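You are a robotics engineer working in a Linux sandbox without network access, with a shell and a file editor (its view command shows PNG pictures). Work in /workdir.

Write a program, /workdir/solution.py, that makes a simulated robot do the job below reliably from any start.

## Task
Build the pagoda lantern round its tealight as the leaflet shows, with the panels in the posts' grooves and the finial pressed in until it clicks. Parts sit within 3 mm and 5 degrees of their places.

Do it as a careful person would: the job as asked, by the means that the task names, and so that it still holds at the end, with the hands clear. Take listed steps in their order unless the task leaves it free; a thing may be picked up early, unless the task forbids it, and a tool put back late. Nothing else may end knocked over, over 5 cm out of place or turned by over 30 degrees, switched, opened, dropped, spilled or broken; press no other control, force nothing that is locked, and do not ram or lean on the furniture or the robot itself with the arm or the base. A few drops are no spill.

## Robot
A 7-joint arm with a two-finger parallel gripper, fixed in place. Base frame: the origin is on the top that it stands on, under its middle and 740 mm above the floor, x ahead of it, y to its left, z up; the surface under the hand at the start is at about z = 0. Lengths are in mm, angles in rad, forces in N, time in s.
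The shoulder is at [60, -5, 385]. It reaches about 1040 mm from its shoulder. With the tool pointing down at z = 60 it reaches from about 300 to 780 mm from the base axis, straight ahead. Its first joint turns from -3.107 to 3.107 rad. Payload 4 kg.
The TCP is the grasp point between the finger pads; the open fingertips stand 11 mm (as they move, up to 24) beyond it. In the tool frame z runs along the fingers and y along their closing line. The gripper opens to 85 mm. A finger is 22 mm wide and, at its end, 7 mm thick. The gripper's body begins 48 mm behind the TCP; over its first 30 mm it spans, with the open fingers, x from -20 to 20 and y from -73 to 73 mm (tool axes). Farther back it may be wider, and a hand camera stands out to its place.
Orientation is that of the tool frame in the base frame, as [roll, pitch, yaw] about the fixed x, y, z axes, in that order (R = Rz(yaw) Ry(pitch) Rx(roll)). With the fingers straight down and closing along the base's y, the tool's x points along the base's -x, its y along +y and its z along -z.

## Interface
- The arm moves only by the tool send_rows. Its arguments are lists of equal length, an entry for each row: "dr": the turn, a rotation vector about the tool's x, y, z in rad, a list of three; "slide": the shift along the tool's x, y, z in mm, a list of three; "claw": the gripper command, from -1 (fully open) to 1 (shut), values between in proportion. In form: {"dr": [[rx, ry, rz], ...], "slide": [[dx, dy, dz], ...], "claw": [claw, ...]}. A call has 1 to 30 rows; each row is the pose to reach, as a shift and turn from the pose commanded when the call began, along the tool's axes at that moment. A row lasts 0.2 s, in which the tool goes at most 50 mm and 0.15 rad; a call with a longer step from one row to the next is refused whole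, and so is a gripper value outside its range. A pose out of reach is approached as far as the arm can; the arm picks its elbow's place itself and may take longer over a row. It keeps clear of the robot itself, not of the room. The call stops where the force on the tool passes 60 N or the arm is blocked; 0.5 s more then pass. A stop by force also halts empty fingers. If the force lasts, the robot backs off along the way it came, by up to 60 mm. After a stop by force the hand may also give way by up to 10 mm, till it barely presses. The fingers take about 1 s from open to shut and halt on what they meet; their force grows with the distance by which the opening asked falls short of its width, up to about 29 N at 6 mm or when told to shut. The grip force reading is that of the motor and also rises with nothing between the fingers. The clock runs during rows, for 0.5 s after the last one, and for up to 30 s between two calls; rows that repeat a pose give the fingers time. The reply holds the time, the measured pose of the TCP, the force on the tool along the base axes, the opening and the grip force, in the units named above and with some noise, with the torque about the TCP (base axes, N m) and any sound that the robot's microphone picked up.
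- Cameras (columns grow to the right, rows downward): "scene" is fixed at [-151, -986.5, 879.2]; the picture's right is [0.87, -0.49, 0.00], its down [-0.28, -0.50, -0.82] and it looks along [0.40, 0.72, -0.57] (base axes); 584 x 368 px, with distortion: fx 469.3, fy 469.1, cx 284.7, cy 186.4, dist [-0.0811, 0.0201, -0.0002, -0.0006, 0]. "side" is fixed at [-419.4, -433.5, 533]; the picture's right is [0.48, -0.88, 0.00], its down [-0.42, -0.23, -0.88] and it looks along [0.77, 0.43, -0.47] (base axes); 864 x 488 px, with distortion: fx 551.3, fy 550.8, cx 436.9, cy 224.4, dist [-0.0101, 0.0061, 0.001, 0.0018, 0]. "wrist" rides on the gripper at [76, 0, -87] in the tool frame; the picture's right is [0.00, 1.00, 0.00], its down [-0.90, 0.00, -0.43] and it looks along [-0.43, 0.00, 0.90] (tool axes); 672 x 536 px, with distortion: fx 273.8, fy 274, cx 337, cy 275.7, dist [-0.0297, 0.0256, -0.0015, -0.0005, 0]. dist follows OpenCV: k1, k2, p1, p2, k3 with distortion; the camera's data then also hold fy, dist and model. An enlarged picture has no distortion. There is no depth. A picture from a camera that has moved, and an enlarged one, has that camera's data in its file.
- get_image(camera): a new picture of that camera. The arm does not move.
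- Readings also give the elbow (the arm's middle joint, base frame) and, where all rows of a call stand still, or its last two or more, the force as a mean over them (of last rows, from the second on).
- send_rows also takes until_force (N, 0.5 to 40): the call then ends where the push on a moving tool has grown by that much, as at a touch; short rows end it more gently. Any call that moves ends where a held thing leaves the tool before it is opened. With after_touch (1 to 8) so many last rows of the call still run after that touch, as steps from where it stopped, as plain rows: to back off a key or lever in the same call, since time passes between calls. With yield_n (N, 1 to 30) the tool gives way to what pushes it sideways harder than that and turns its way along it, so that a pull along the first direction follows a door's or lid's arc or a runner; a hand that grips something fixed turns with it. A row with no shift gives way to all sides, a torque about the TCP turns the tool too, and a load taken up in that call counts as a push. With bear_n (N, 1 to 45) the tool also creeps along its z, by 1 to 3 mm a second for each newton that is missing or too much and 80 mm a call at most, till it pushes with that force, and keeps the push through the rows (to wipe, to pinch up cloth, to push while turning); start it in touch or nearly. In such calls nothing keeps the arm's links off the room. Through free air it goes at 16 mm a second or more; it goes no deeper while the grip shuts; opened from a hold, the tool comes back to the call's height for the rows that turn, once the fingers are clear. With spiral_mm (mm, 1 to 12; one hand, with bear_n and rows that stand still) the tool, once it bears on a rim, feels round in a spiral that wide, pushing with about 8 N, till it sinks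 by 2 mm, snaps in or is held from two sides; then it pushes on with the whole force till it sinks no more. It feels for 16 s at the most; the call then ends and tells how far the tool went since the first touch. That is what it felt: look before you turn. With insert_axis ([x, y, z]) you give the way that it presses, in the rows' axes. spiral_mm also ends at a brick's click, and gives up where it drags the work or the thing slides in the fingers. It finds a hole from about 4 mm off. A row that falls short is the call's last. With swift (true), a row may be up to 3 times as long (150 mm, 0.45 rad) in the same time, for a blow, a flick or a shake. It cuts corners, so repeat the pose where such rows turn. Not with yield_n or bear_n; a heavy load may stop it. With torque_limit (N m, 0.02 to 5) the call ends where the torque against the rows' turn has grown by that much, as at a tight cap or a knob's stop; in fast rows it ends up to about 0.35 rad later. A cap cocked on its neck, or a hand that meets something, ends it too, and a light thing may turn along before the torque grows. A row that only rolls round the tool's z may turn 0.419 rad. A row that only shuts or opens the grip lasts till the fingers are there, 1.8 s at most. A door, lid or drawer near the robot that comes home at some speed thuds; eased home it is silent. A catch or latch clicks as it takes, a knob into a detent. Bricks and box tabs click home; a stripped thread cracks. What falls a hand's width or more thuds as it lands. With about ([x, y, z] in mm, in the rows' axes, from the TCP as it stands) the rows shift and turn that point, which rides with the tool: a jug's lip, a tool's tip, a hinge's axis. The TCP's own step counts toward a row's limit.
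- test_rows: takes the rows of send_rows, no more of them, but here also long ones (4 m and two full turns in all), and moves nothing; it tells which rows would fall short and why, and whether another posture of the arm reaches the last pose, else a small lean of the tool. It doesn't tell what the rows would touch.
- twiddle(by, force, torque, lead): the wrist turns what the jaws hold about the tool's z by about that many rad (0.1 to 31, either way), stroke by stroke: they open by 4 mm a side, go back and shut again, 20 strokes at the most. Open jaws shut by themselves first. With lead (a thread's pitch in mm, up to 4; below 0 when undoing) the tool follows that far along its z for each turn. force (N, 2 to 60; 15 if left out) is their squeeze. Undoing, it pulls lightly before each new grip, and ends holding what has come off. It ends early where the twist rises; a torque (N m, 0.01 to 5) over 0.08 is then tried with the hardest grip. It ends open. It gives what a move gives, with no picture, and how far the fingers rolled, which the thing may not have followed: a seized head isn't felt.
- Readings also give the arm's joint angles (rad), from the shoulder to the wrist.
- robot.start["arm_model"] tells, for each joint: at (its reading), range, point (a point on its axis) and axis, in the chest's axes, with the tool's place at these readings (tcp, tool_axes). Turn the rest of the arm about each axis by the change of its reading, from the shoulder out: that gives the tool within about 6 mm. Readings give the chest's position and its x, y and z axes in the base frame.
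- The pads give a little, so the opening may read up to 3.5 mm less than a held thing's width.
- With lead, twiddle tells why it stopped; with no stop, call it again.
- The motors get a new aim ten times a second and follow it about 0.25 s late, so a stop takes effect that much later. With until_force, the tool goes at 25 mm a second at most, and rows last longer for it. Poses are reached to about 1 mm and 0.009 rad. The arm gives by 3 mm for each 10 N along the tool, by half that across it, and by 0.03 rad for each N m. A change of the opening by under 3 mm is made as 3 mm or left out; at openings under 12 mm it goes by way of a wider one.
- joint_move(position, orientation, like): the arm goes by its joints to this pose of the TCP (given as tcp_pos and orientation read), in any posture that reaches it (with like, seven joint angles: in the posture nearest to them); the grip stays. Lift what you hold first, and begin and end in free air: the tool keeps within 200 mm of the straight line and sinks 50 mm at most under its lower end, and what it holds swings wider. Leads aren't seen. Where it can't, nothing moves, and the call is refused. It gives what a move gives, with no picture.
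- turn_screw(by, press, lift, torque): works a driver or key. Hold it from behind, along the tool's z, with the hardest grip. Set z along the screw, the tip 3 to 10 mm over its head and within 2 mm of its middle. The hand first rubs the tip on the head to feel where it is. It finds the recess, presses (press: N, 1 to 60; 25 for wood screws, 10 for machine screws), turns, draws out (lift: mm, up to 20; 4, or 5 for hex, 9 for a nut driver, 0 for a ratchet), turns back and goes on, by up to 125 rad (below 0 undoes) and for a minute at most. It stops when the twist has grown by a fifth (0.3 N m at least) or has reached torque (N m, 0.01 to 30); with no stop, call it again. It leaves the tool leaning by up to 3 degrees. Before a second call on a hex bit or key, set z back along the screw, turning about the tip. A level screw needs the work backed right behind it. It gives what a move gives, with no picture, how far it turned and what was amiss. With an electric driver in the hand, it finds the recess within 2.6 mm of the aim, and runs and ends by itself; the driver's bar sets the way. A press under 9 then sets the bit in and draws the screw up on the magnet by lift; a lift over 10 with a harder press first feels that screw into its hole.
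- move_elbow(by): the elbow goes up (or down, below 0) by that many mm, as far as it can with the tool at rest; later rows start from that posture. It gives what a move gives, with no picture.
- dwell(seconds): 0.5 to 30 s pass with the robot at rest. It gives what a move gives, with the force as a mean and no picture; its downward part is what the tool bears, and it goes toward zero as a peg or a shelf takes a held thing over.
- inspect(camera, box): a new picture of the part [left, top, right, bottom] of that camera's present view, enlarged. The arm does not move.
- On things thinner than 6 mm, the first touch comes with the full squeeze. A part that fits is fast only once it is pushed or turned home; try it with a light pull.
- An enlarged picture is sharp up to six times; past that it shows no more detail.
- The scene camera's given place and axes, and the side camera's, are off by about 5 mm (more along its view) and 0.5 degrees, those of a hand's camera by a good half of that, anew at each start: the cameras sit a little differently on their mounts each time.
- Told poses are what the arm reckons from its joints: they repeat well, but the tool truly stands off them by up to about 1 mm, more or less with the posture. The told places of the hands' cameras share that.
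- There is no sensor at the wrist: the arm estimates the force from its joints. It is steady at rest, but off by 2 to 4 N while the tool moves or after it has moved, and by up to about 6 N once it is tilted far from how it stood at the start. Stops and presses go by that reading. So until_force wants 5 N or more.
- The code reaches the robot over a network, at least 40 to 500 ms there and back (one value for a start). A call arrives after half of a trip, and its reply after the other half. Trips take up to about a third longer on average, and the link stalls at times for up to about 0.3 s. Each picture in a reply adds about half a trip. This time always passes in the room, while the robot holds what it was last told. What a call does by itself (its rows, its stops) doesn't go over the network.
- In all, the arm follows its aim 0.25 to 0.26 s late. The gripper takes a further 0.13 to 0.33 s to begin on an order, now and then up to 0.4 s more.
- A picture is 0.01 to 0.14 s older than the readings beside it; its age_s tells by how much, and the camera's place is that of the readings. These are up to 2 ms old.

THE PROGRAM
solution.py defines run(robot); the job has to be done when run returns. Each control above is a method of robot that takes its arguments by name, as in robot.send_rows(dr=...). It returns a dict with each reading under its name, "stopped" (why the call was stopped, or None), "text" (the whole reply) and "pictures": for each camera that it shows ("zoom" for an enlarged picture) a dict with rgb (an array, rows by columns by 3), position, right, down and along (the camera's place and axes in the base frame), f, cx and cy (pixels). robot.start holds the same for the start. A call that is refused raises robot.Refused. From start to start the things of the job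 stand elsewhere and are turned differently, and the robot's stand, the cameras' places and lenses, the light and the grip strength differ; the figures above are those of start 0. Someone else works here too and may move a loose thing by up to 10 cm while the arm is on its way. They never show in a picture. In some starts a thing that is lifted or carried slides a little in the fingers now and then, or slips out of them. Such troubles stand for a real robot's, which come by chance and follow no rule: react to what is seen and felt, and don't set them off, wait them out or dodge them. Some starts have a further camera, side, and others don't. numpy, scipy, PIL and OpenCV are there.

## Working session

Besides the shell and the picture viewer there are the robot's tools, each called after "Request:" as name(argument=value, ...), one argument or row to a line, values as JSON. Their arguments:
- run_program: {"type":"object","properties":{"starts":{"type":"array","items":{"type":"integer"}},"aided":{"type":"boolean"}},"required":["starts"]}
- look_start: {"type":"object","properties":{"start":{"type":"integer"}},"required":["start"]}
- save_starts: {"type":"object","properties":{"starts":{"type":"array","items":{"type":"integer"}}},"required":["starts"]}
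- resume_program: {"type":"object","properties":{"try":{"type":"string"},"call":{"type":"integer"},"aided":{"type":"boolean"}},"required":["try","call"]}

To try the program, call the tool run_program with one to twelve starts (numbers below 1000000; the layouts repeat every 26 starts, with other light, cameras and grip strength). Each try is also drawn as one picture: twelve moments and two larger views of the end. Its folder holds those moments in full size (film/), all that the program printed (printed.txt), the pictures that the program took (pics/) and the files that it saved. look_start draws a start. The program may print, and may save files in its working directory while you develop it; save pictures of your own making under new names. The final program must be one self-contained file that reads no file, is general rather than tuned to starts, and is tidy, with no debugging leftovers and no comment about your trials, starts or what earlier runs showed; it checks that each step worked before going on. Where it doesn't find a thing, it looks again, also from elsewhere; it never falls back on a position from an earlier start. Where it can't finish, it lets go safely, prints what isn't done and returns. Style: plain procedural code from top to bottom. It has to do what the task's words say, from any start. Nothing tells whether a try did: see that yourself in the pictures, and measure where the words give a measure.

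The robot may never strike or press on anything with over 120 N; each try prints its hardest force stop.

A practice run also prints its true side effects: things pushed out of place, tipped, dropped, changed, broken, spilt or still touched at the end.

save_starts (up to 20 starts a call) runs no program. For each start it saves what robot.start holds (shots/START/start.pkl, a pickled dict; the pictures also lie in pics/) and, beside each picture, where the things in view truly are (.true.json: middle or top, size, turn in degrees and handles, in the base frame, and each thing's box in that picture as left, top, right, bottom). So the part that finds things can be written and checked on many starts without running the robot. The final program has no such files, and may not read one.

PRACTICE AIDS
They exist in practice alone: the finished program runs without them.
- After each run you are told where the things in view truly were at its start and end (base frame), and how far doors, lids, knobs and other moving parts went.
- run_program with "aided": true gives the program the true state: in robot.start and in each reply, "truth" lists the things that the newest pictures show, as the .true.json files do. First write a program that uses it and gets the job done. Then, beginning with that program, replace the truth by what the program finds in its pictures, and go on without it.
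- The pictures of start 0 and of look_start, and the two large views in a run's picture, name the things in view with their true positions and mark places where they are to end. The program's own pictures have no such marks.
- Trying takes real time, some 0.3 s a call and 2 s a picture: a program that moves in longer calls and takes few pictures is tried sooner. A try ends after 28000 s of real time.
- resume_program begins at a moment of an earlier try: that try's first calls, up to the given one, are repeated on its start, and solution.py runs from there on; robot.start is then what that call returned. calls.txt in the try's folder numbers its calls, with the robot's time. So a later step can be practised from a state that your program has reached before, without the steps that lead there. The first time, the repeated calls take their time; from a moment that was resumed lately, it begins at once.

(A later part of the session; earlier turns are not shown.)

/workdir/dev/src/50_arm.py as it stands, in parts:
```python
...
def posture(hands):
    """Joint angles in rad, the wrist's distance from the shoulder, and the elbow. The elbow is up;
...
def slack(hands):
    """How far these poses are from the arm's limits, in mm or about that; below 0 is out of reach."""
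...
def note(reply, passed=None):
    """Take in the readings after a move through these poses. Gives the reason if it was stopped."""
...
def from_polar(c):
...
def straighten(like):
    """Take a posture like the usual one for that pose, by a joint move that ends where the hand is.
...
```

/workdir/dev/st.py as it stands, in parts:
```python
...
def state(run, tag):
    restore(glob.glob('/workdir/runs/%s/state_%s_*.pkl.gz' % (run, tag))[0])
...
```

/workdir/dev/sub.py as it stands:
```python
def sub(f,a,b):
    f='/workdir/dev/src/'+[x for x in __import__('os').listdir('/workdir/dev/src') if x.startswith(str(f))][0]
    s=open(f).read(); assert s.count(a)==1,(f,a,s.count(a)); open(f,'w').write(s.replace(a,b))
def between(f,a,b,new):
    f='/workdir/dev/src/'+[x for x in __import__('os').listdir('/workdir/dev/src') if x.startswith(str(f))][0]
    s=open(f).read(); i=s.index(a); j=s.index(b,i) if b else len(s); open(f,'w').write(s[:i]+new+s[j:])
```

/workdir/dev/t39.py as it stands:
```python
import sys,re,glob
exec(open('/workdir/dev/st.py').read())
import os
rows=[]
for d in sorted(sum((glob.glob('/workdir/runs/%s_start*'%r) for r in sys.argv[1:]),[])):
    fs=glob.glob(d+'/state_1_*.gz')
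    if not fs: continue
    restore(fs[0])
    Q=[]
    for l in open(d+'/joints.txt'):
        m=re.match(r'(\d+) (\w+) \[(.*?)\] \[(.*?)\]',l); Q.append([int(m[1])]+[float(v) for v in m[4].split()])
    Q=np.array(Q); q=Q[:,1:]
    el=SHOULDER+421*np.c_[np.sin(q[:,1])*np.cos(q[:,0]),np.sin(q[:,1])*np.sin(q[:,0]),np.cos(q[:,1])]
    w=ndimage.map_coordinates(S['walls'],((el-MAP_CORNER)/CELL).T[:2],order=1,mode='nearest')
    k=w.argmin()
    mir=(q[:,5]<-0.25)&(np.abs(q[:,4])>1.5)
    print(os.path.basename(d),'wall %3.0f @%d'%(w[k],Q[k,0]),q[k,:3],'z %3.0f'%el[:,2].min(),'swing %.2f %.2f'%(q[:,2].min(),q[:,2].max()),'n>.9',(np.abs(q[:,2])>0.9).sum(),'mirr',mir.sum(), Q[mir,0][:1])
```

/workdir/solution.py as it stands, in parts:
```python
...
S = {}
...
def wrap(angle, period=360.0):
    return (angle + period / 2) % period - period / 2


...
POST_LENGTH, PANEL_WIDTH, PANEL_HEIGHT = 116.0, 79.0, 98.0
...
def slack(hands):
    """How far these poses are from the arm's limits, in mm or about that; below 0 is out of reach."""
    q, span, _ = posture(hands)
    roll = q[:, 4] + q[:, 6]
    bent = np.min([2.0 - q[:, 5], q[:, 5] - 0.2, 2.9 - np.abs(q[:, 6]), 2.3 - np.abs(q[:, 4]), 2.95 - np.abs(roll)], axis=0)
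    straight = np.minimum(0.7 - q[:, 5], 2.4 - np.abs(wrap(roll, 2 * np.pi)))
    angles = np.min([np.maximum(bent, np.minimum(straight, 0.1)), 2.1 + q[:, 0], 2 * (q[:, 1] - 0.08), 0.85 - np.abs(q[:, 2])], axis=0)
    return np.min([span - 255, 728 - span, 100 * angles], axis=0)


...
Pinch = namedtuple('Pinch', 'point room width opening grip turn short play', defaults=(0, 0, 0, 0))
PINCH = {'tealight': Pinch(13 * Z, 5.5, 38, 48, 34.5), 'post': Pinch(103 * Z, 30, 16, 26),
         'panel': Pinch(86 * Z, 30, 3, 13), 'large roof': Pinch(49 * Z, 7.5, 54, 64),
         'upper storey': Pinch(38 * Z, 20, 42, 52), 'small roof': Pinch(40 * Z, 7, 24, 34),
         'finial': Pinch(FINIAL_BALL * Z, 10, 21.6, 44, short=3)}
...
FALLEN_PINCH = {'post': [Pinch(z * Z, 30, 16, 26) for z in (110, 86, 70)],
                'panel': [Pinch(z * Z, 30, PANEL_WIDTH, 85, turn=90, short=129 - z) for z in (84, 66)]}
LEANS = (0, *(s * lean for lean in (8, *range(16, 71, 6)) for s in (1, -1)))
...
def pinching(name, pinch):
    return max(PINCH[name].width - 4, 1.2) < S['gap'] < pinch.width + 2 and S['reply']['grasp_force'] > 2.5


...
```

View /workdir/out/a.png

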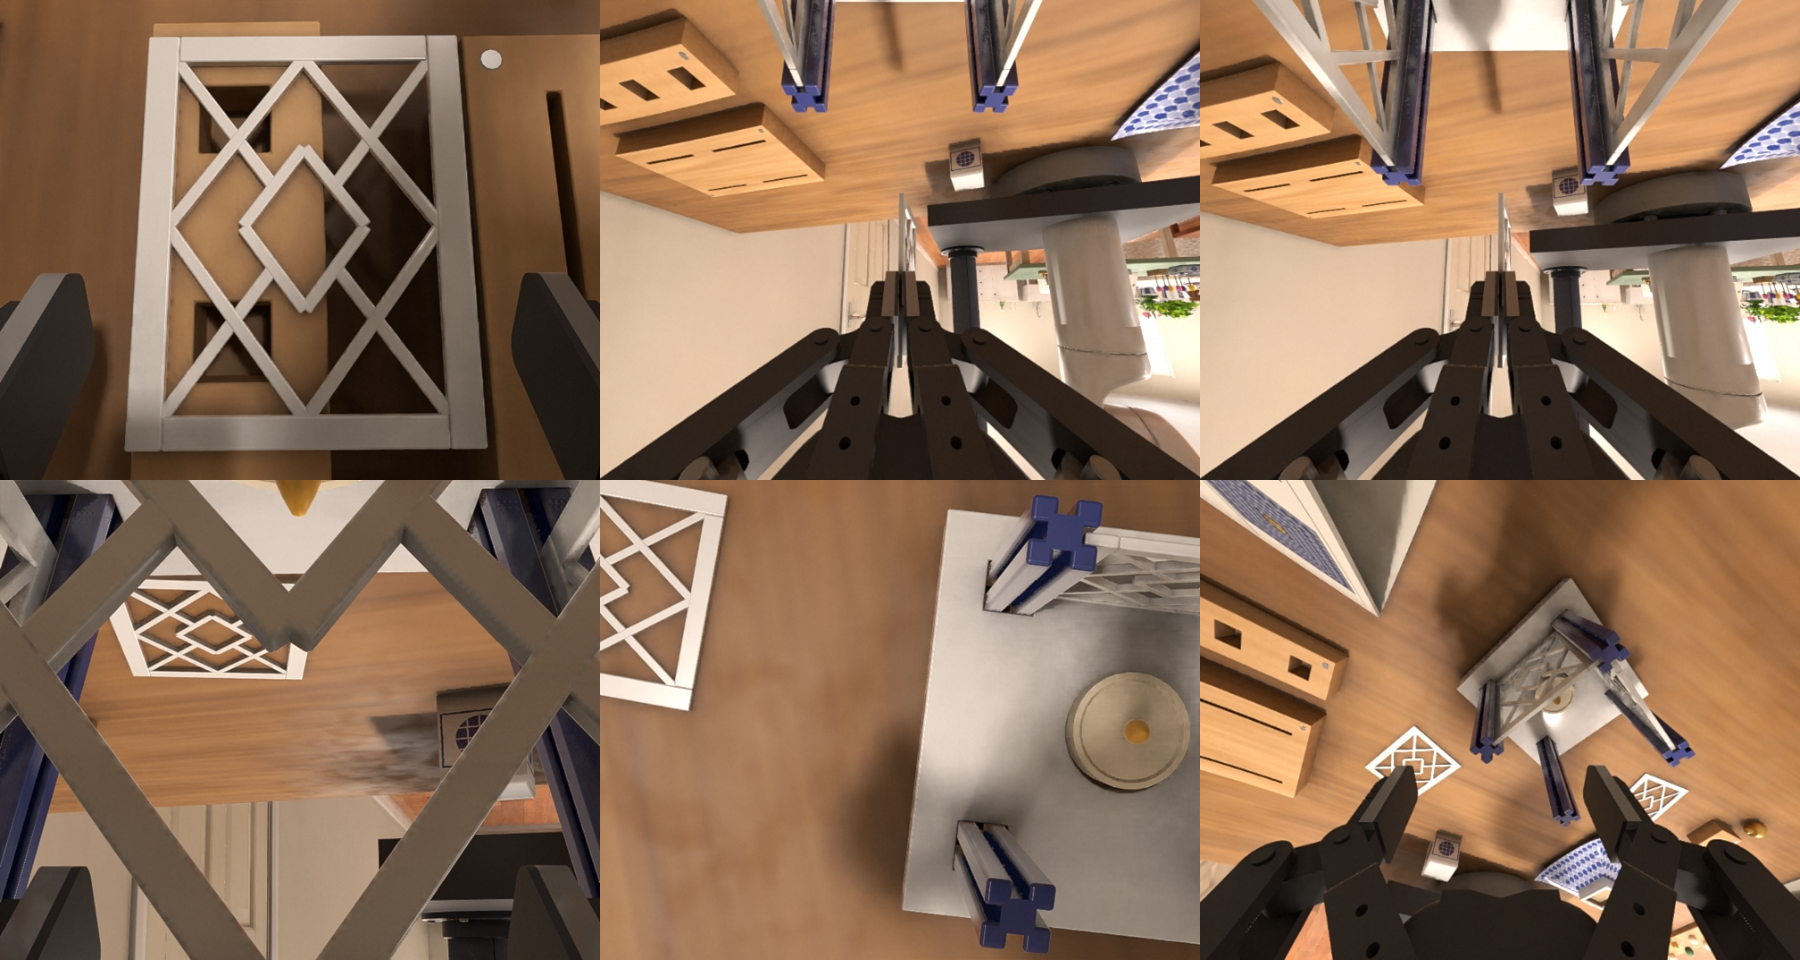

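```bash
cd /workdir; cat dev/src/20_models.py | sed -n '1,162p' | grep -n -i -E "rack|holder" ; cat dev/src/60_find.py
```

```text
14:RACK_FLOOR, RACK_TOP = 8.0, 26.0
136:def holder_model():
146:          'finial': finial_model(), 'holder': holder_model()}


# ---------------------------------------------------------------- looking

FINEST = 6.0  # pixels to a millimetre
LOOK_ALIKES = {'post': [pose(yaw=30), pose(yaw=60)], 'tealight': [pose(z=17, roll=180)], 'finial': [pose(z=2 * FINIAL_BALL, roll=180)],
               'upper storey': [pose(z=25) @ turn @ pose(z=-25) for turn in (pose(roll=90), pose(pitch=90))]}


def snap(points=None):
    """A picture from the hand, enlarged to these points if any are given."""
    if points is not None:
        height, width = S['lens']['rgb'].shape[:2]
        view = dict(S['lens'], hand=S['hand'])
        uv = np.clip(project(view, points), 0, (width, height))
        least = max(0.2, view['f'] / norm(points.mean(axis=0) - eye(view)[:3, 3]) / FINEST)
        half = np.array([width, height]) * np.clip(((np.ptp(uv, axis=0) + 16) / (width, height)).max(), least, 1) / 2
        centre = np.clip((uv.min(axis=0) + uv.max(axis=0)) / 2, half, (width, height) - half)
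        if half[0] < 0.45 * width:
            box = np.rint(np.r_[centre - half, centre + half]).astype(int).tolist()
            return picture(S['robot'].inspect(camera='wrist', box=box)['pictures']['zoom'], True)
    return picture(S['robot'].get_image(camera='wrist')['pictures']['wrist'], True)


def outline(name, T, margin=0.0):
    return apply(T, corners(hull(name) + (0, 0, 0, margin, margin, 0))).reshape(-1, 3)


def aimed(point, distance, yaw, lean):
    """The pose of the hand at which its camera looks at the point from that distance."""
    T = hand_pose((0, 0, 0), yaw, lean)
    camera = T @ S['mount']
    return shifted(T, point - camera[:3, 3] - distance * camera[:3, 2])


def look_down_on(point, distance, spin=0.0):
    """Bring the hand's camera over a point, or as nearly over it as the room allows."""
    bearing = heading(point - SHOULDER)
    views = [(abs(lean + 25) + 0.15 * more + 0.1 * abs(turn), aimed(point, distance + more, bearing + spin + turn, lean))
             for lean in (-25, -15, -35, -5, -45, 5, 15, -55, 25) for more in (0, 60, 120, 190) for turn in (0, 50, -50, 100, -100, 150, -150)]
    return first_clear([T for _, T in sorted(views, key=lambda view: view[0])], 18)


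def wide_picture():
    """A picture of all that the hand's camera sees, which also goes into the map."""
    pic = snap()
    S['wide'] = S['wide'][-15:] + [slimmed(pic)]
    map_walls([pic])
    carve([pic])
    return pic


def survey():
    """Wide pictures of the table from high above it, first facing the stand and then facing outward."""
    pics, here = [], polar(S['hand'])
    side, inward = np.copysign(1, here[0]), np.copysign(150, here[5])
    stations = [(50, 340, inward), (-50, 340, inward), (-75, 470, 0), (0, 470, 0), (75, 470, 0),
                (50, 600, 0), (20, 600, 0), (-20, 600, 0), (-50, 600, 0)]
    for bearing, radius, spin in stations:
        tilts = apply(pose(yaw=spin), -22 * Y)[:2]
        for _ in range(2):
            hands = from_polar(np.array([(side * bearing * share, radius - pull, 380, *tilts, spin) for share in (1, 0.8, 0.6, 0.4)
                                         for pull in (0, -40, -80, 50, 100, 150) if 300 < radius - pull < 620]))
            hands = clear_ones(hands, 25)[:1]
            if not len(hands) or (pics and norm(hands[0, :3, 3] - S['hand'][:3, 3]) < 60) or not travel(hands[0]):
                break
            pics.append(slimmed(wide_picture()))
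            log('survey', polar(S['hand']).round())
    return pics


def upright(T):
    """The level frame under that pose, turned like it."""
    axis = T[:3, 1] if abs(T[2, 1]) < 0.7 else np.cross(Z, T[:3, 0])
    return pose(*T[:3, 3], heading(axis) - 90)


def middle(thing):
    points = outline(thing['name'], thing['pose'])
    return (points.min(axis=0) + points.max(axis=0)) / 2


def in_rack(thing):
    standing = tilt(thing['pose']) < 8 and abs(thing['pose'][2, 3] - RACK_FLOOR) < 4
    return thing['name'] in ('post', 'panel') and standing and not thing.get('built')


def rack_round(thing):
    return upright(thing['pose']), np.array([block(*((27, 27) if thing['name'] == 'post' else (56, 42)), -RACK_FLOOR, RACK_TOP - RACK_FLOOR)])


def in_the_way(thing, skip=()):
    """The other things, as they may hide this one."""
    if S['held'] is not None:
        S['held']['pose'] = S['hand'] @ S['grip']
    others = [(other['pose'], MODELS[other['name']]['solids']) for other in S['things']
              if not any(other is left for left in (thing, *skip)) and norm(other['pose'][:2, 3] - thing['pose'][:2, 3]) < 260]
    return others + ([rack_round(thing)] if in_rack(thing) and thing is not S['held'] else [])


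def measure(thing, pic, shift, turn, turns=(0,), skip=()):
    """Fit a thing that rests on something level. Gives its pose and the share of its edges found."""
    name, frame = thing['name'], upright(thing['pose'])
    frame[:2, 3] = middle(thing)[:2]
    calibrated = S['mount'] is not S['told mount']
    rock = 0.6 if in_rack(thing) or tilt(thing['pose']) > 3 or not calibrated else 0.15
    spread = (shift, shift, 0.5 if calibrated else 6, rock, rock, turn if MODELS[name]['turns'] or tilt(thing['pose']) > 20 else 0.01)
    fits = [fit([pic], name, frame @ pose(yaw=a) @ inv(frame) @ thing['pose'], frame @ pose(yaw=a), spread, in_the_way(thing, skip))
            for a in turns]
    return max(fits, key=lambda found: found[1])[:2]


def well_seen(thing):
    """Whether the hand's camera, where it is, has a steep and free view of the thing."""
    view, points = dict(S['lens'], hand=S['hand'], gap=S['gap']), outline(thing['name'], thing['pose'], 10)
    ray = eye(view)[:3, 3] - middle(thing)
    return norm(ray) < 480 and ray[2] > 0.85 * norm(ray) and in_sight(view, points).all()


def examine(name, T):
    """Check a guess in an enlarged picture. Gives the thing, or None if it is something else."""
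    thing = dict(name=name, pose=T)
    if not well_seen(thing):
        if not look_down_on(middle(thing), 330):
            return None
        wide_picture()
    pic = snap(outline(name, T, 14))
    turns = {'post': (0, 30, 60), 'holder': (0, 22, 45, 67), 'finial': (0, 180)}.get(name, (0,))
    more = {'finial': range(0, 360, 30), 'panel': (0, 20, -20), 'tealight': (0,)}.get(name, (0, 22, 45, 67))
    for shift, turns in ((4, turns), (7, more)):
        thing['pose'] = measure(dict(thing, pose=T), pic, shift, 9, turns)[0]
        thing['pose'], thing['share'] = measure(thing, pic, 1.2, 2.5)
        if thing['share'] > 0.6 or name == 'holder':
            break
    log('examine', name, desc(T)[[0, 1, 5]], '->', desc(thing['pose']), thing['share'])
    return thing if thing['share'] > (0.55 if name == 'holder' else 0.6) else None


def find(name, count, pics, near=None, radius=0.0):
    """Look for that many more parts of a kind, going by these wide pictures. Gives how many are still missing."""
    for _, T in guesses(pics, name, count + 4, near, radius):
        thing = examine(name, T) if count else None
        if thing and all(norm((middle(thing) - middle(other))[:2]) > (72 if other['name'] == 'plinth' else 14) for other in S['things']):
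            S['things'].append(thing)
            S['racks'] += [rack_round(thing)] * in_rack(thing)
            count -= 1
    return count


def look_from(point, distance, spin, lean, earlier):
    """Aim the hand's camera at a point with about that spin and lean, but not as from the earlier poses."""
    bearing = heading(point - SHOULDER)
    options = [(abs(more) + 0.3 * abs(turn) + 0.3 * farther, aimed(point, distance + farther, bearing + spin + turn, lean + more))
               for farther in (0, 40, 90, 150) for more in (0, 12, -12, 24, 36) for turn in (0, 30, -30, 60, -60)]
    return first_clear([T for _, T in sorted(options, key=lambda option: option[0])
                        if all(norm(untwist(inv(T) @ other)[3:]) > 0.35 for other in earlier)], 18)


def calibrate(plinth):
    """Find where the hand's camera truly sits, from pictures of the plinth taken from several sides."""
    top, views = raised(plinth['pose'], PLINTH_TOP), []
    for spin, lean in ((0, -25), (110, -25), (110, 10), (0, 15), (-110, 10), (-110, -25)):
        if look_from(top[:3, 3], 190, spin, lean, [view[0] for view in views]):
            pic = snap(outline('plinth', plinth['pose'], 10))
            T = fit([pic], 'plinth', plinth['pose'], top, (5, 5, 4, 0.5, 0.5, 1.5), in_the_way(plinth))[0]
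            T, share, information = fit([pic], 'plinth', T, T @ pose(z=PLINTH_TOP), (20, 20, 20, 5, 5, 5), in_the_way(plinth), False)
            log('calibration view', desc(T), share)
            if share < 0.4:
                return False
            noise = 0.2 * inv(information) + np.diag(np.r_[[0.2] * 3, np.radians([0.04] * 3)] ** 2)
            views.append((pic['hand'], inv(eye(pic)) @ T @ pose(z=PLINTH_TOP), np.linalg.cholesky(inv(noise)).T))
    if len(views) < 3:
        return False
    top = upright(top)
    top[2, 3] = PLINTH_TOP
    spread = np.r_[3, 3, 5, np.radians([0.4] * 3), 50, 50, 0.6, np.radians([0.15, 0.15, 20])]

    def misfit(x):
        mount, there = S['told mount'] @ twist(x[:6]), top @ twist(x[6:])
        return np.concatenate([root @ untwist(inv(hand @ mount @ seen) @ there) for hand, seen, root in views] + [x / spread])

    x = optimize.least_squares(misfit, np.zeros(12), x_scale=spread, loss='soft_l1', f_scale=2).x
    S['mount'], plinth['pose'] = S['told mount'] @ twist(x[:6]), top @ twist(x[6:]) @ pose(z=-PLINTH_TOP)
    log('mount', x[:3], np.degrees(x[3:6]), 'plinth', desc(plinth['pose']), 'misfit', np.abs(misfit(x)).max())
    return True


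def loose(name):
    return [thing for thing in S['things'] if thing['name'] == name and not thing.get('built') and thing is not S['held']]


def built(name):
    return [thing for thing in S['things'] if thing['name'] == name and thing.get('built')]


def forget(things):
    S['things'] = [thing for thing in S['things'] if not any(thing is other for other in things)]


def crooked_guesses(point):
    """The poses in which a panel may stand in one of the empty slots near a point."""
    slots = [T for T, boxes in S['racks'] if boxes[0, 3] > PANEL_WIDTH / 2 and norm(T[:2, 3] - point[:2]) < 260
             and all(norm((T - panel['pose'])[:2, 3]) > 25 for panel in loose('panel'))]
    return [T @ pose(z=56, pitch=a) @ pose(z=-PANEL_HEIGHT / 2) for T in slots[:4] for a in (0, 18, -18, 42, -42, 66, -66, 90)]


def find_fallen(name, pics, point):
    """The best match for a part in any pose round a point, in pictures from several sides."""
    centre, best, best_share = pose(*outline(name, np.eye(4)).mean(axis=0)), pose(*point), 0.0
    tries = [(T @ other, (2.5, 2.5, 2.5, 5, 5, 8)) for T in fallen_guesses(pics, name, point, 260, 4.0)
             for other in [pose()] + LOOK_ALIKES.get(name, [])]
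    tries += [(T, (9, 1, 7, 1.5, 6, 1)) for T in crooked_guesses(point) if name == 'panel']
    for T, first_spread in tries:
        others = in_the_way(dict(name=name, pose=T))
        for spread in (first_spread, (1, 1, 1, 2, 2, 3)):
            T, share, _ = fit(pics, name, T, T @ centre, spread, others)
        log('fallen', name, desc(T), share)
        if share > best_share and outline(name, T)[:, 2].min() > -5:
            best, best_share = T, share
    best = end_for_end(name, best) if name in LENGTH and tilt(best) > 90 else best
    thing = dict(name=name, pose=best @ pose(yaw=0 if MODELS[name]['turns'] else heading(best[2, :2])), share=best_share)
    log('FOUND', name, desc(best), tilt(best), best_share, middle(thing), 'true', true_of(thing))
    return thing


def find_round(name, count, point, second_look=False):
    """Look for that many parts round a point, standing or fallen; a doubtful match gets a second look
    from close by. Gives how many are still missing."""
    pics, known = [], len(S['things'])
    for spin, lean in ((0, 5), (115, 5), (0, -35), (-115, 5)):
        if look_from(point * (1, 1, 0), 290, spin, lean, [pic['hand'] for pic in pics]):
            pics.append(wide_picture())
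    if len(pics) < 2:
        return count
    keep_scene(name, pics, point)  # dev
    count = find(name, count, pics, point, 260)
    for thing in S['things'][known:]:
        share = fit(pics, name, thing['pose'], thing['pose'], (1, 1, 1, 0.5, 0.5, 1), in_the_way(thing), False)[1]
        log('confirm', name, desc(thing['pose']), share)
        if max(share, thing['share']) < 0.8 if in_rack(thing) else share < 0.62:
            forget([thing])
            count += 1
    while count:
        thing = find_fallen(name, pics, point)
        if thing['share'] < (0.66 if second_look else 0.76):
            break
        S['things'].append(thing)
        count -= 1
    carve(pics)
    return find_round(name, count, middle(thing), True) if count and thing['share'] > 0.55 and not second_look else count


def find_again(name, near):
    """Look for the parts of a kind whose places are not known, first round that point. False if none is at hand."""
    missing = KIT[name] - len(built(name)) - len(loose(name))
    set_gap(85)
    if near is not None:
        missing = find_round(name, missing, near)
    if missing:
        pics = survey()
        missing = find(name, missing, pics)
        for T in fallen_guesses(pics, name, SHOULDER, 850, 7.0)[:3] if missing else ():
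            missing = missing and find_round(name, missing, middle(dict(name=name, pose=T)), True)
    return bool(loose(name))
```

```bash
cd /workdir; cat dev/src/20_models.py | sed -n '1,100p'; cat dev/resume.sh; ls runs/056_start168/*.gz; W=150 dev/ev.sh 056 4 | head -60; python3 dev/t39.py 056 | head -20
```

```text
# ---------------------------------------------------------------- the kit's shapes
# An edge is a row: point, direction, the normals of its two faces, its rounding, and its kind.
# PLAIN edges show as a change of shade, OUTLINE edges also change colour where they bound the
# part in the picture, RIM edges always change colour toward their second face, and SMOOTH
# edges show only where they bound the part.

PLAIN, OUTLINE, RIM, SMOOTH = range(4)
X, Y, Z = np.eye(3)

PLINTH_TOP, SOCKET_AT, SOCKET_FLOOR, RECESS_FLOOR = 24.0, 44.1, 8.0, 18.0
POST_LENGTH, PANEL_WIDTH, PANEL_HEIGHT = 116.0, 79.0, 98.0
RACK_FLOOR, RACK_TOP = 8.0, 26.0
FINIAL_BALL = 21.3


def edge(points, face_a, face_b, kind, step=2.0, rounding=0.0):
    points = np.array(points, float)
    along = np.r_[0, np.cumsum(norm(np.diff(points, axis=0)))]
    count = max(1, int(round(along[-1] / step)))
    ends = np.array([np.interp(np.linspace(0, along[-1], count + 1), along, c) for c in points.T]).T
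    way = np.diff(ends, axis=0)
    rest = np.r_[face_a, face_b, rounding, kind]
    return np.hstack([(ends[1:] + ends[:-1]) / 2, way / norm(way)[:, None], np.tile(rest, (count, 1))])


def repeated(rows, times):
    """The edges together with their copies turned round the part's axis."""
    rows = np.vstack(rows)
    copies = []
    for k in range(times):
        copy = rows.copy()
        copy[:, :12] = apply(pose(yaw=360.0 * k / times), rows[:, :12].reshape(-1, 3)).reshape(-1, 12)
        copies.append(copy)
    return np.vstack(copies)


def moved(rows, d):
    return rows + np.r_[d, np.zeros(11)]


def square(half, z, face_a, face_b, kind, step=2.0, rounding=0.0):
    end = half - 0.8
    return repeated([edge([(half, -end, z), (half, end, z)], face_a, face_b, kind, step, rounding)], 4)


def circle(radius, z, face_a, face_b, kind, count, rounding=0.0):
    return repeated([edge([(radius, -0.1, z), (radius, 0.1, z)], face_a, face_b, kind, 1, rounding)], count)


def block(half_x, half_y, low, high, x=0.0, y=0.0):
    """A box as its middle and half sizes."""
    return np.array([x, y, (low + high) / 2, half_x, half_y, (high - low) / 2])


def plinth_model():
    socket = moved(square(8.5, PLINTH_TOP, Z, -X, RIM, 1.5), (SOCKET_AT, SOCKET_AT, 0))
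    return dict(edges=np.vstack([square(68, PLINTH_TOP, Z, X, RIM, 3), repeated([socket], 4),
                                 circle(20.15, PLINTH_TOP, Z, -X, RIM, 40)]),
                solids=[block(68, 68, 0, PLINTH_TOP)], colour='pale', turns=4)


def tealight_model(top=17.0, radius=19.0):
    flame = [(22.5, 3.75), (24.5, 3.65), (26.5, 3.2), (28.5, 2.55), (30.5, 1.8), (32.3, 0.95)]
    side = edge([(radius, 0, 1.5), (radius, 0, top - 1)], *[pose(yaw=a)[:3, 0] for a in (-3.75, 3.75)], SMOOTH, 1.5)
    return dict(edges=np.vstack([circle(radius, top, Z, X, OUTLINE, 72), circle(radius, 0.8, -Z, X, OUTLINE, 72),
                                 circle(17, top, Z, Z, PLAIN, 36), repeated([side], 48)]),
                balls=np.array(flame), solids=[block(13.4, 13.4, 0, top - 1)],
                hull=[block(19, 8, 0, top), block(8, 19, 0, top), block(15, 15, 0, top), block(4, 4, top, 33)],
                colour='pale', turns=0)


def post_model(rounding=0.9):
    rows = [edge([(8, 8, 2), (8, 8, POST_LENGTH - 2)], X, Y, OUTLINE, 2.5, rounding)]
    for z, face in ((POST_LENGTH, Z), (0, -Z)):
        for s in (1, -1):
            rows.append(edge([(8, 3 * s, z), (8, 7 * s, z)], face, X, OUTLINE, 0.7, rounding))
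            rows.append(edge([(4.8, 2 * s, z), (7, 2 * s, z)], face, -s * Y, PLAIN, 0.8, rounding))
        rows.append(edge([(4.05, -1.5, z), (4.05, 1.5, z)], face, X, PLAIN, 0.75))
    corners = [block(2.6, 2.6, 0.4, POST_LENGTH - 0.4, 5 * a, 5 * b) for a in (1, -1) for b in (1, -1)]
    return dict(edges=repeated(rows, 4), solids=corners + [block(4, 4, 0, POST_LENGTH)],
                hull=[block(8, 8, 0, POST_LENGTH)], colour='navy', turns=4)


def panel_model():
    w, h, t = PANEL_WIDTH / 2, PANEL_HEIGHT, 1.5
    rows = []
    for z, face in ((h, Z), (0, -Z)):
        rows.append(edge([(1 - w, t, z), (w - 1, t, z)], face, Y, OUTLINE, 2))
        rows.append(edge([(w, -1.0, z), (w, 1.0, z)], face, X, OUTLINE, 0.12))
    for s in (1, -1):
        rows.append(edge([(w, s * t, 1), (w, s * t, h - 1)], X, s * Y, OUTLINE, 2.5))
    return dict(edges=repeated(rows, 2), solids=[block(w, t, 0, h)], colour='pale', turns=2)


def roof_model(half, eave, sweep, neck, top, collar, hole, flare, lip, bevel=0.6, power=3.0):
    """half, eave, sweep: the eaves' half width, height and rise at the corners; neck, top, collar:
    the collar's foot, top and half width; hole, flare: its opening's half width and chamfer."""
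    u = np.linspace(-0.98, 0.98, 25)
#!/bin/bash
# usage: resume.sh state-file  -> solution.py that goes on from that state
cd /workdir; cat > /tmp/res.py <<EOT


def run(robot):
    restore('/workdir/$1')
    S["robot"] = Counted(robot, S["calls"])
    undone = finish(STEPS[len([t for t in S['things'] if t.get('built')]) - 1:])
    withdraw()
    print(undone)
EOT
dev/build.sh /tmp/res.py
runs/056_start168/state_10_487.pkl.gz
runs/056_start168/state_11_505.pkl.gz
runs/056_start168/state_12_522.pkl.gz
runs/056_start168/state_13_541.pkl.gz
runs/056_start168/state_14_567.pkl.gz
runs/056_start168/state_1_91.pkl.gz
runs/056_start168/state_2_113.pkl.gz
runs/056_start168/state_3_130.pkl.gz
runs/056_start168/state_4_154.pkl.gz
runs/056_start168/state_5_173.pkl.gz
runs/056_start168/state_6_191.pkl.gz
runs/056_start168/state_7_209.pkl.gz
runs/056_start168/state_8_226.pkl.gz
runs/056_start168/state_9_243.pkl.gz
runs/056_start168/state_scene_266.pkl.gz
runs/056_start168/state_scene_331.pkl.gz
runs/056_start168/state_scene_454.pkl.gz
== 056_start161 [396 993 73] END rss 254 | The lantern is built and the finial clicked.
[318 793 65] set down -0.04
== 056_start168 [579 1337 158] END rss 317 | The lantern is built and the finial clicked.
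[145 328 39] MISSED post 15.88 feeling
[252 587 52] REPLY send_rows stopped in row 11: the held thing left the tool; the commanded pose is now the measured one {'heard': 'thud'}
[252 590 52] LOST panel [331.6 260.8 252.1 179.91 -0.53 79.62] true None
[297 723 93] REPLY send_rows stopped in row 5: the held thing left the tool; the commanded pose is now the measured one {}
== 056_start169 [380 966 68] END rss 262 | The lantern is built and the finial clicked.
[310 794 60] MISSED upper storey 9.96 feeling
== 056_start171 [436 1088 84] END rss 271 | The lantern is built and the finial clicked.
[172 420 45] MISSED post 16.28 feeling
[195 473 48] MISSED post 15.67 feeling
[234 568 54] MISSED panel 100.07 feeling
[257 631 59] MISSED panel 99.99 feeling
== 056_start172 [396 870 68] END rss 259 | The lantern is built and the finial clicked.
[204 445 44] MISSED post 15.79 
[282 620 55] MISSED panel 100.54 feeling
== 056_start187 [454 1099 89] END rss 271 | The lantern is built and the finial clicked.
[360 877 75] set down 0.29
[365 887 77] lantern [395.87 25.67 116.78 0.04 0.07 25.4 ] 0.99
== 056_start188 [357 870 65] END rss 253 | The lantern is built and the finial clicked.
[323 780 62] set down 0.34
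== 056_start196 [441 1140 74] END rss 251 | The lantern is built and the finial clicked.
[376 991 64] MISSED finial 11.3 feeling
[383 1006 65] MISSED finial 9.68 
[389 1019 66] MISSED finial 10.65 
[395 1033 67] MISSED finial 9.94 
== 056_start200 [464 1134 75] END rss 275 | The lantern is built and the finial clicked.
[162 380 37] MISSED post 16.2 feeling
[236 569 45] REPLY send_rows stopped in row 4: the held thing left the tool; the commanded pose is now the measured one {}
[236 571 45] LOST panel [184.2 339.3 226.4 179.58 1.83 90. ] true None
[267 642 50] REPLY send_rows stopped in row 10: the held thing left the tool; the commanded pose is now the measured one {}
== 056_start205 [502 1192 118] END rss 301 | The lantern is built and the finial clicked.
[170 396 40] MISSED post 15.25 feeling
[227 528 49] MISSED panel 96.4 
[234 545 50] MISSED panel 94.42 feeling
[240 560 52] MISSED panel 99.54 
== 056_start219 [471 1061 76] END rss 271 | The lantern is built and the finial clicked.
[133 278 32] lantern [ 33.07 329.5 -0.21 -0.09 0.02 49.13] 1.0
[280 597 52] MISSED panel 117.29 feeling
[331 710 58] MISSED panel 95.96 feeling
[431 958 74] set down 0.6
== 056_start232 [376 955 73] END rss 254 | The lantern is built and the finial clicked.
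[220 553 52] MISSED panel 109.55 feeling
056_start161 wall  83 @310 [-1.44  0.92  0.25] z 498 swing -1.57 2.05 n>.9 16 mirr 0 []
056_start168 wall 288 @309 [ 0.04  1.2  -0.31] z 427 swing -1.50 1.11 n>.9 9 mirr 78 [358.]
056_start169 wall 339 @31 [-0.8   1.02 -1.1 ] z 572 swing -1.28 1.14 n>.9 6 mirr 0 []
056_start171 wall 324 @126 [ 0.37  1.08 -0.3 ] z 583 swing -1.41 1.05 n>.9 4 mirr 0 []
056_start172 wall 258 @368 [-1.02  1.26  0.3 ] z 498 swing -0.96 1.62 n>.9 5 mirr 0 []
056_start187 wall  64 @352 [-1.46  0.92  0.22] z 538 swing -1.66 1.68 n>.9 15 mirr 0 []
056_start188 wall 322 @345 [-0.76  1.1  -0.11] z 444 swing -1.35 0.88 n>.9 3 mirr 0 []
056_start196 wall 322 @125 [-0.16  1.04  0.24] z 502 swing -1.37 1.35 n>.9 10 mirr 0 []
056_start200 wall 345 @113 [-0.27  0.97  0.13] z 534 swing -1.67 0.93 n>.9 5 mirr 0 []
056_start205 wall 151 @334 [-1.89  0.37 -1.38] z 461 swing -1.38 1.00 n>.9 9 mirr 0 []
056_start219 wall 170 @441 [-0.13  1.38  0.06] z 465 swing -1.25 1.32 n>.9 11 mirr 0 []
056_start232 wall 126 @118 [-1.29  0.86 -1.27] z 530 swing -1.27 0.96 n>.9 4 mirr 0 []
```

```bash
cd /workdir; cp -r dev/src dev/src_056; cp solution.py dev/good_056.py; cat dev/sub.py; python3 - <<'P'
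exec(open('dev/sub.py').read())
sub('70',"Pinch(z * Z, 30, PANEL_WIDTH, 85, turn=90, short=129 - z)","Pinch(z * Z, 30, PANEL_WIDTH, 85, 71, 90, 129 - z)")
sub('70',"""    return max(PINCH[name].width - 4, 1.2) < S['gap'] < pinch.width + 2 and S['reply']['grasp_force'] > 2.5
""","""    least = (pinch if pinch.turn else PINCH[name]).width - 4
    return max(least, 1.2) < S['gap'] < pinch.width + 2 and S['reply']['grasp_force'] > 2.5
""")
sub('50',"""    straight = np.minimum(0.7 - q[:, 5], 2.4 - np.abs(wrap(roll, 2 * np.pi)))
""","""    straight = np.min([0.7 - q[:, 5], 2.4 - np.abs(wrap(roll, 2 * np.pi)), np.maximum(0.3 - q[:, 5], np.abs(q[:, 4]) - 2.1)], axis=0)
""")
P
head -30 dev/t47.py; head -30 dev/t48.py; cat dev/st.py
```

```text
def sub(f,a,b):
    f='/workdir/dev/src/'+[x for x in __import__('os').listdir('/workdir/dev/src') if x.startswith(str(f))][0]
    s=open(f).read(); assert s.count(a)==1,(f,a,s.count(a)); open(f,'w').write(s.replace(a,b))
def between(f,a,b,new):
    f='/workdir/dev/src/'+[x for x in __import__('os').listdir('/workdir/dev/src') if x.startswith(str(f))][0]
    s=open(f).read(); i=s.index(a); j=s.index(b,i) if b else len(s); open(f,'w').write(s[:i]+new+s[j:])
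exec(open('/workdir/dev/st.py').read())
def log(*a): pass
R={os.path.basename(r[0]):r for r in pickle.load(open('/workdir/out/votes.pkl','rb'))}
def votes(run):
    y,no=R[run][2][-1]; S['votes']=y-no; map_walls([])
state('055_start161','11'); votes('055_start161'); S['margin']=SLIM_MARGIN
t=loose('upper storey')[0]
for p in ((28.7,-159,66),(-23.7,-154.4,61.5),(-24,-170,61),(-24,-190,61)):
    t['pose']=pose(p[0],p[1],0,p[2])
    h=holds_on(t,True)
    print(p,[(round(k[4].min(),1),polar(k[2][k[4].argmin()]).round(),mapped(S['walls'],posture(k[2][k[4].argmin()][None])[2]).round()) for k in h])
t['pose']=pose(28.7,-159,0,66)
for pinch,sk in ((PINCH['upper storey'],(0,)),(SKEW_PINCH['upper storey'],(11,-11,22,-22,33,-33,45,-45))):
    picks,grips,cost=grasps('upper storey',t['pose'],pinch,sk)
    st=[picks,backed(picks,25),backed(picks,50),pose(z=8)@picks]
    reach=np.min([slack(s) for s in st],0); balls=hand_balls(pinch.opening)
    el=np.min([mapped(S['walls'],posture(s)[2]) for s in st],0)
    ELBOW_ROOM=0
    fing=np.min([clearance(s,balls[:32],(t,)) for s in st],0); body=np.min([clearance(s,balls[32:],(t,)) for s in st],0)
    w=S['walls']; S['walls']=w+200
    body2=np.min([clearance(s,balls[32:],(t,)) for s in st],0); S['walls']=w; ELBOW_ROOM=95
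    for k in np.argsort(-np.minimum(np.minimum(body2,fing),reach))[:6]: print(polar(picks[k]).round(),'reach %.0f fing %.1f body %.1f nowall %.1f elbow %.0f'%(reach[k],fing[k],body[k],body2[k],el[k]))
    print()
exec(open('/workdir/dev/st.py').read())
def log(*a): pass
from multiprocessing import Pool
R={}
for r in pickle.load(open('/workdir/out/votes.pkl','rb')): R[int(r[0].split('start')[1])%26]=r
def one(lay):
    cv2.setNumThreads(1); r=R[lay]; restore(glob.glob(r[0]+'/state_1_*.gz')[0]); y,no=r[2][-1]; S['votes']=y-no; map_walls([]); S['margin']=SLIM_MARGIN
    rng=np.random.default_rng(lay); out=[]
    order=['tealight','large roof','upper storey','small roof','finial']
    for name in order:
        ts=loose(name)
        if not ts: continue
        t=ts[0]; T0=t['pose'].copy(); own=min((k[4].min() for k in holds_on(t,True)),default=np.inf)
        n=0; bad=[]
        for _ in range(200):
            a=rng.uniform(0,360); T=pose(*(pose(yaw=a)[:3,0]*rng.uniform(40,100)))@T0@pose(yaw=rng.uniform(-20,20)*(name!='finial'))
            pts=apply(T,box_edges(hull(name),12)); pts[:,2]=np.maximum(pts[:,2],5)
            if room_at(pts,np.zeros(len(pts)),(t,)).min()<0: continue
            n+=1; t['pose']=T
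            if not holds_on(t) and not holds_on(t,True): bad.append(middle(t)[:2].round())
            if n==20: break
        t['pose']=T0; out.append((lay,name,own,n,bad)); forget([t])
        if name=='tealight': S['racks']=S['racks']; forget(loose('post')+loose('panel'))
    return out
with Pool(6) as p: res=sum(p.map(one,sorted(R)),[])
tot={}
for lay,name,own,n,bad in res:
    tot.setdefault(name,[0,0]); tot[name][0]+=n; tot[name][1]+=len(bad)
    if len(bad)>1 or own>60: print(lay,name,round(own,1),n,len(bad),*bad[:4])
print(len(R),tot)
exec(open('/workdir/dev/off.py').read())
def log(*a): print(*a)
def state(run, tag):
    restore(glob.glob('/workdir/runs/%s/state_%s_*.pkl.gz' % (run, tag))[0])
def zoom(run, n, gap=85.):
    f = glob.glob('/workdir/runs/%s/pics/%03d_*.png' % (run, n))[0][:-4]
    return load(f, gap)
```

```bash
cd /workdir; awk '$1>=423 && $1<=450' runs/056_start168/joints.txt | sed 's/  */ /g' | cut -c1-120; grep WRIST runs/05[456]*/log.txt | cut -c1-170 | head; python3 - <<'P'
exec(open('/workdir/dev/st.py').read())
state('056_start168','9')
for s in (75,-75):
    hands = from_polar(np.array([(bearing, 540, 400, 0, -42, s) for bearing in (0, -30, 30, -55)]))
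    print(posture(hands)[0].round(2), slack(hands).round())
P
```

```text
423 send_rows [550. -12. 270.] [ 0.06 0.53 0.13 1.61 3.07 -0.97 3.05] 85.2 0.0
424 send_rows [550. -12. 270.] [ 0.06 0.53 0.13 1.61 3.07 -0.97 3.05] 85.2 0.0
425 send_rows [550. -11. 270.] [ 0.06 0.53 0.12 1.61 3.07 -0.96 3.05] 85.2 0.1
426 send_rows [550. -11. 270.] [ 0.06 0.53 0.12 1.61 3.07 -0.96 3.05] 85.2 0.0
427 send_rows [550. -9. 271.] [ 0.06 0.52 0.12 1.61 3.07 -0.97 3.05] 85.2 0.1
428 send_rows [550. -9. 271.] [ 0.06 0.52 0.12 1.61 3.07 -0.96 3.05] 85.2 0.0
429 send_rows [550. -7. 271.] [ 0.06 0.52 0.12 1.62 3.06 -0.96 3.06] 85.2 0.0
430 send_rows [549. -4. 271.] [ 0.06 0.52 0.12 1.62 3.06 -0.96 3.05] 85.2 0.2
431 send_rows [549. -3. 271.] [ 0.06 0.52 0.11 1.63 3.06 -0.95 3.06] 85.2 0.0
432 send_rows [549. -3. 272.] [ 0.06 0.52 0.11 1.63 3.06 -0.95 3.06] 85.2 0.1
433 send_rows [550. -3. 272.] [ 0.06 0.52 0.11 1.62 3.06 -0.95 3.06] 85.2 0.0
434 send_rows [550. -3. 272.] [ 0.06 0.52 0.11 1.62 3.06 -0.95 3.06] 85.2 0.0
435 send_rows [537. 25. 267.] [ 0.2 0.49 0.19 1.7 3.06 -0.88 2.97] 85.2 0.0
436 send_rows [391. 191. 231.] [ 1.65 0.57 1.11 2.23 2.83 -0.42 2.33] 85.2 0.1
437 joint_move [391. 191. 231.] [ 0.89 0.37 0.05 2.21 0.8 0.57 -1.95] 85.2 0.1
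441 send_rows [391. 191. 231.] [ 0.89 0.37 0.05 2.2 0.8 0.57 -1.95] 85.2 0.2
442 send_rows [410. 178. 226.] [ 0.78 0.4 0.02 2.16 0.74 0.57 -1.79] 85.2 0.0
443 send_rows [ 582. -113. 167.] [-0.42 0.88 -0.37 1.38 0.32 1.04 -0.24] 85.2 0.0
445 send_rows [506. -38. 168.] [-0.55 0.8 -0.81 1.83 0.86 0.89 1.08] 85.2 0.1
446 move_elbow [506. -38. 169.] [-0.3 0.67 -0.39 1.84 0.5 0.71 1.4 ] 85.2 0.1
448 send_rows [ 463. -117. 170.] [-1.17 0.75 -0.74 2.35 0.06 -0.19 0.92] 85.2 0.1
449 move_elbow [ 464. -118. 170.] [-0.81 0.61 -0.23 2.37 1.07 -0.4 -0.15] 85.2 0.0
runs/055_start154/log.txt:[41 97 6] WRIST [0.695, 0.197, 0.831, 1.993, 2.513, -0.339, -1.236]
runs/055_start154/log.txt:[42 106 6] WRIST [-0.026, 0.164, -0.024, 1.974, 0.0, 0.274, 1.309] clock: 106.0
[[ 0.    0.16 -0.    1.98 -0.    0.26  1.31]
 [-0.52  0.16 -0.    1.98 -0.    0.26  1.31]
 [ 0.52  0.16 -0.    1.98 -0.    0.26  1.31]
 [-0.96  0.16 -0.    1.98 -0.    0.26  1.31]] [6. 6. 6. 6.]
[[ 0.    0.16 -0.    1.98 -0.    0.26 -1.31]
 [-0.52  0.16 -0.    1.98  0.    0.26 -1.31]
 [ 0.52  0.16 -0.    1.98  0.    0.26 -1.31]
 [-0.96  0.16 -0.    1.98 -0.    0.26 -1.31]] [6. 6. 6. 6.]
```

```bash
cd /workdir; grep -o -H -E "^\[[0-9]+ .*short by [0-9.]+ mm and [0-9.]+ rad" runs/05[0-6]*/log.txt | sed -E 's/runs\/([^/]*)\/log.txt:\[([0-9]+).*\(row [0-9]+: (.*); short by ([0-9.]+) mm and ([0-9.]+) rad/\1 \2 \4 \5 \3/' | awk '{n[$1]++; if($3>m[$1]){m[$1]=$3; c[$1]=$2" "$5" "$6" "$7" "$8}} END{for(k in n) print k,n[k],m[k],c[k]}' | sort | head -30
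```

```text
054_start154 8 42.0 77 joint 6, 7 at
056_start168 68 37.0 407 joint 5, 7 at
```

```bash
cd /workdir; python3 - <<'P'
exec(open('dev/sub.py').read())
between('50',"def straighten(like):","def turn_left",'''def straighten(like):
    """Take a posture like the usual one for that pose, by a joint move that ends where the hand is. A wrist
    that would be wound up to its stops is mirrored instead. False if the move is refused."""
    q = posture(like[None])[0][0]
    if max(abs(q[4]) + 1, abs(q[4] + q[6])) > np.pi:
        q[4:] = wrap(q[4:] * (1, -1, 1) + (np.pi, 0, np.pi), 2 * np.pi)
    try:
        note(S['robot'].joint_move(position=S['reply']['tcp_pos'], like=q.tolist(),
                                   orientation=Rotation.from_matrix(S['hand'][:3, :3]).as_euler('xyz').tolist()))
    except S['robot'].Refused:
        return False
    return True


''')
P
grep -n "joint_move" runs/05[456]*/joints.txt | sed 's/  */ /g' | cut -c6-130 | awk -F'[][]' '{split($4,q," "); s=q[5]+q[7]; if (s>3.1||s<-3.1||q[5]>2||q[5]<-2||q[6]<0) print}' | head; grep -c joint_move runs/056*/joints.txt | tr '\n' ' '
```

```text
056_start168/joints.txt:251:350 joint_move [247. 264. 55.] [ 1.31 0.87 -0.02 2.3 1.56 0.4 3.05] 85.2 0.2
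runs/056_start161/joints.txt:5 runs/056_start168/joints.txt:5 runs/056_start169/joints.txt:1 runs/056_start171/joints.txt:4 runs/056_start172/joints.txt:3 runs/056_start187/joints.txt:7 runs/056_start188/joints.txt:1 runs/056_start196/joints.txt:14 runs/056_start200/joints.txt:6 runs/056_start205/joints.txt:7 runs/056_start219/joints.txt:33 runs/056_start232/joints.txt:5 
```

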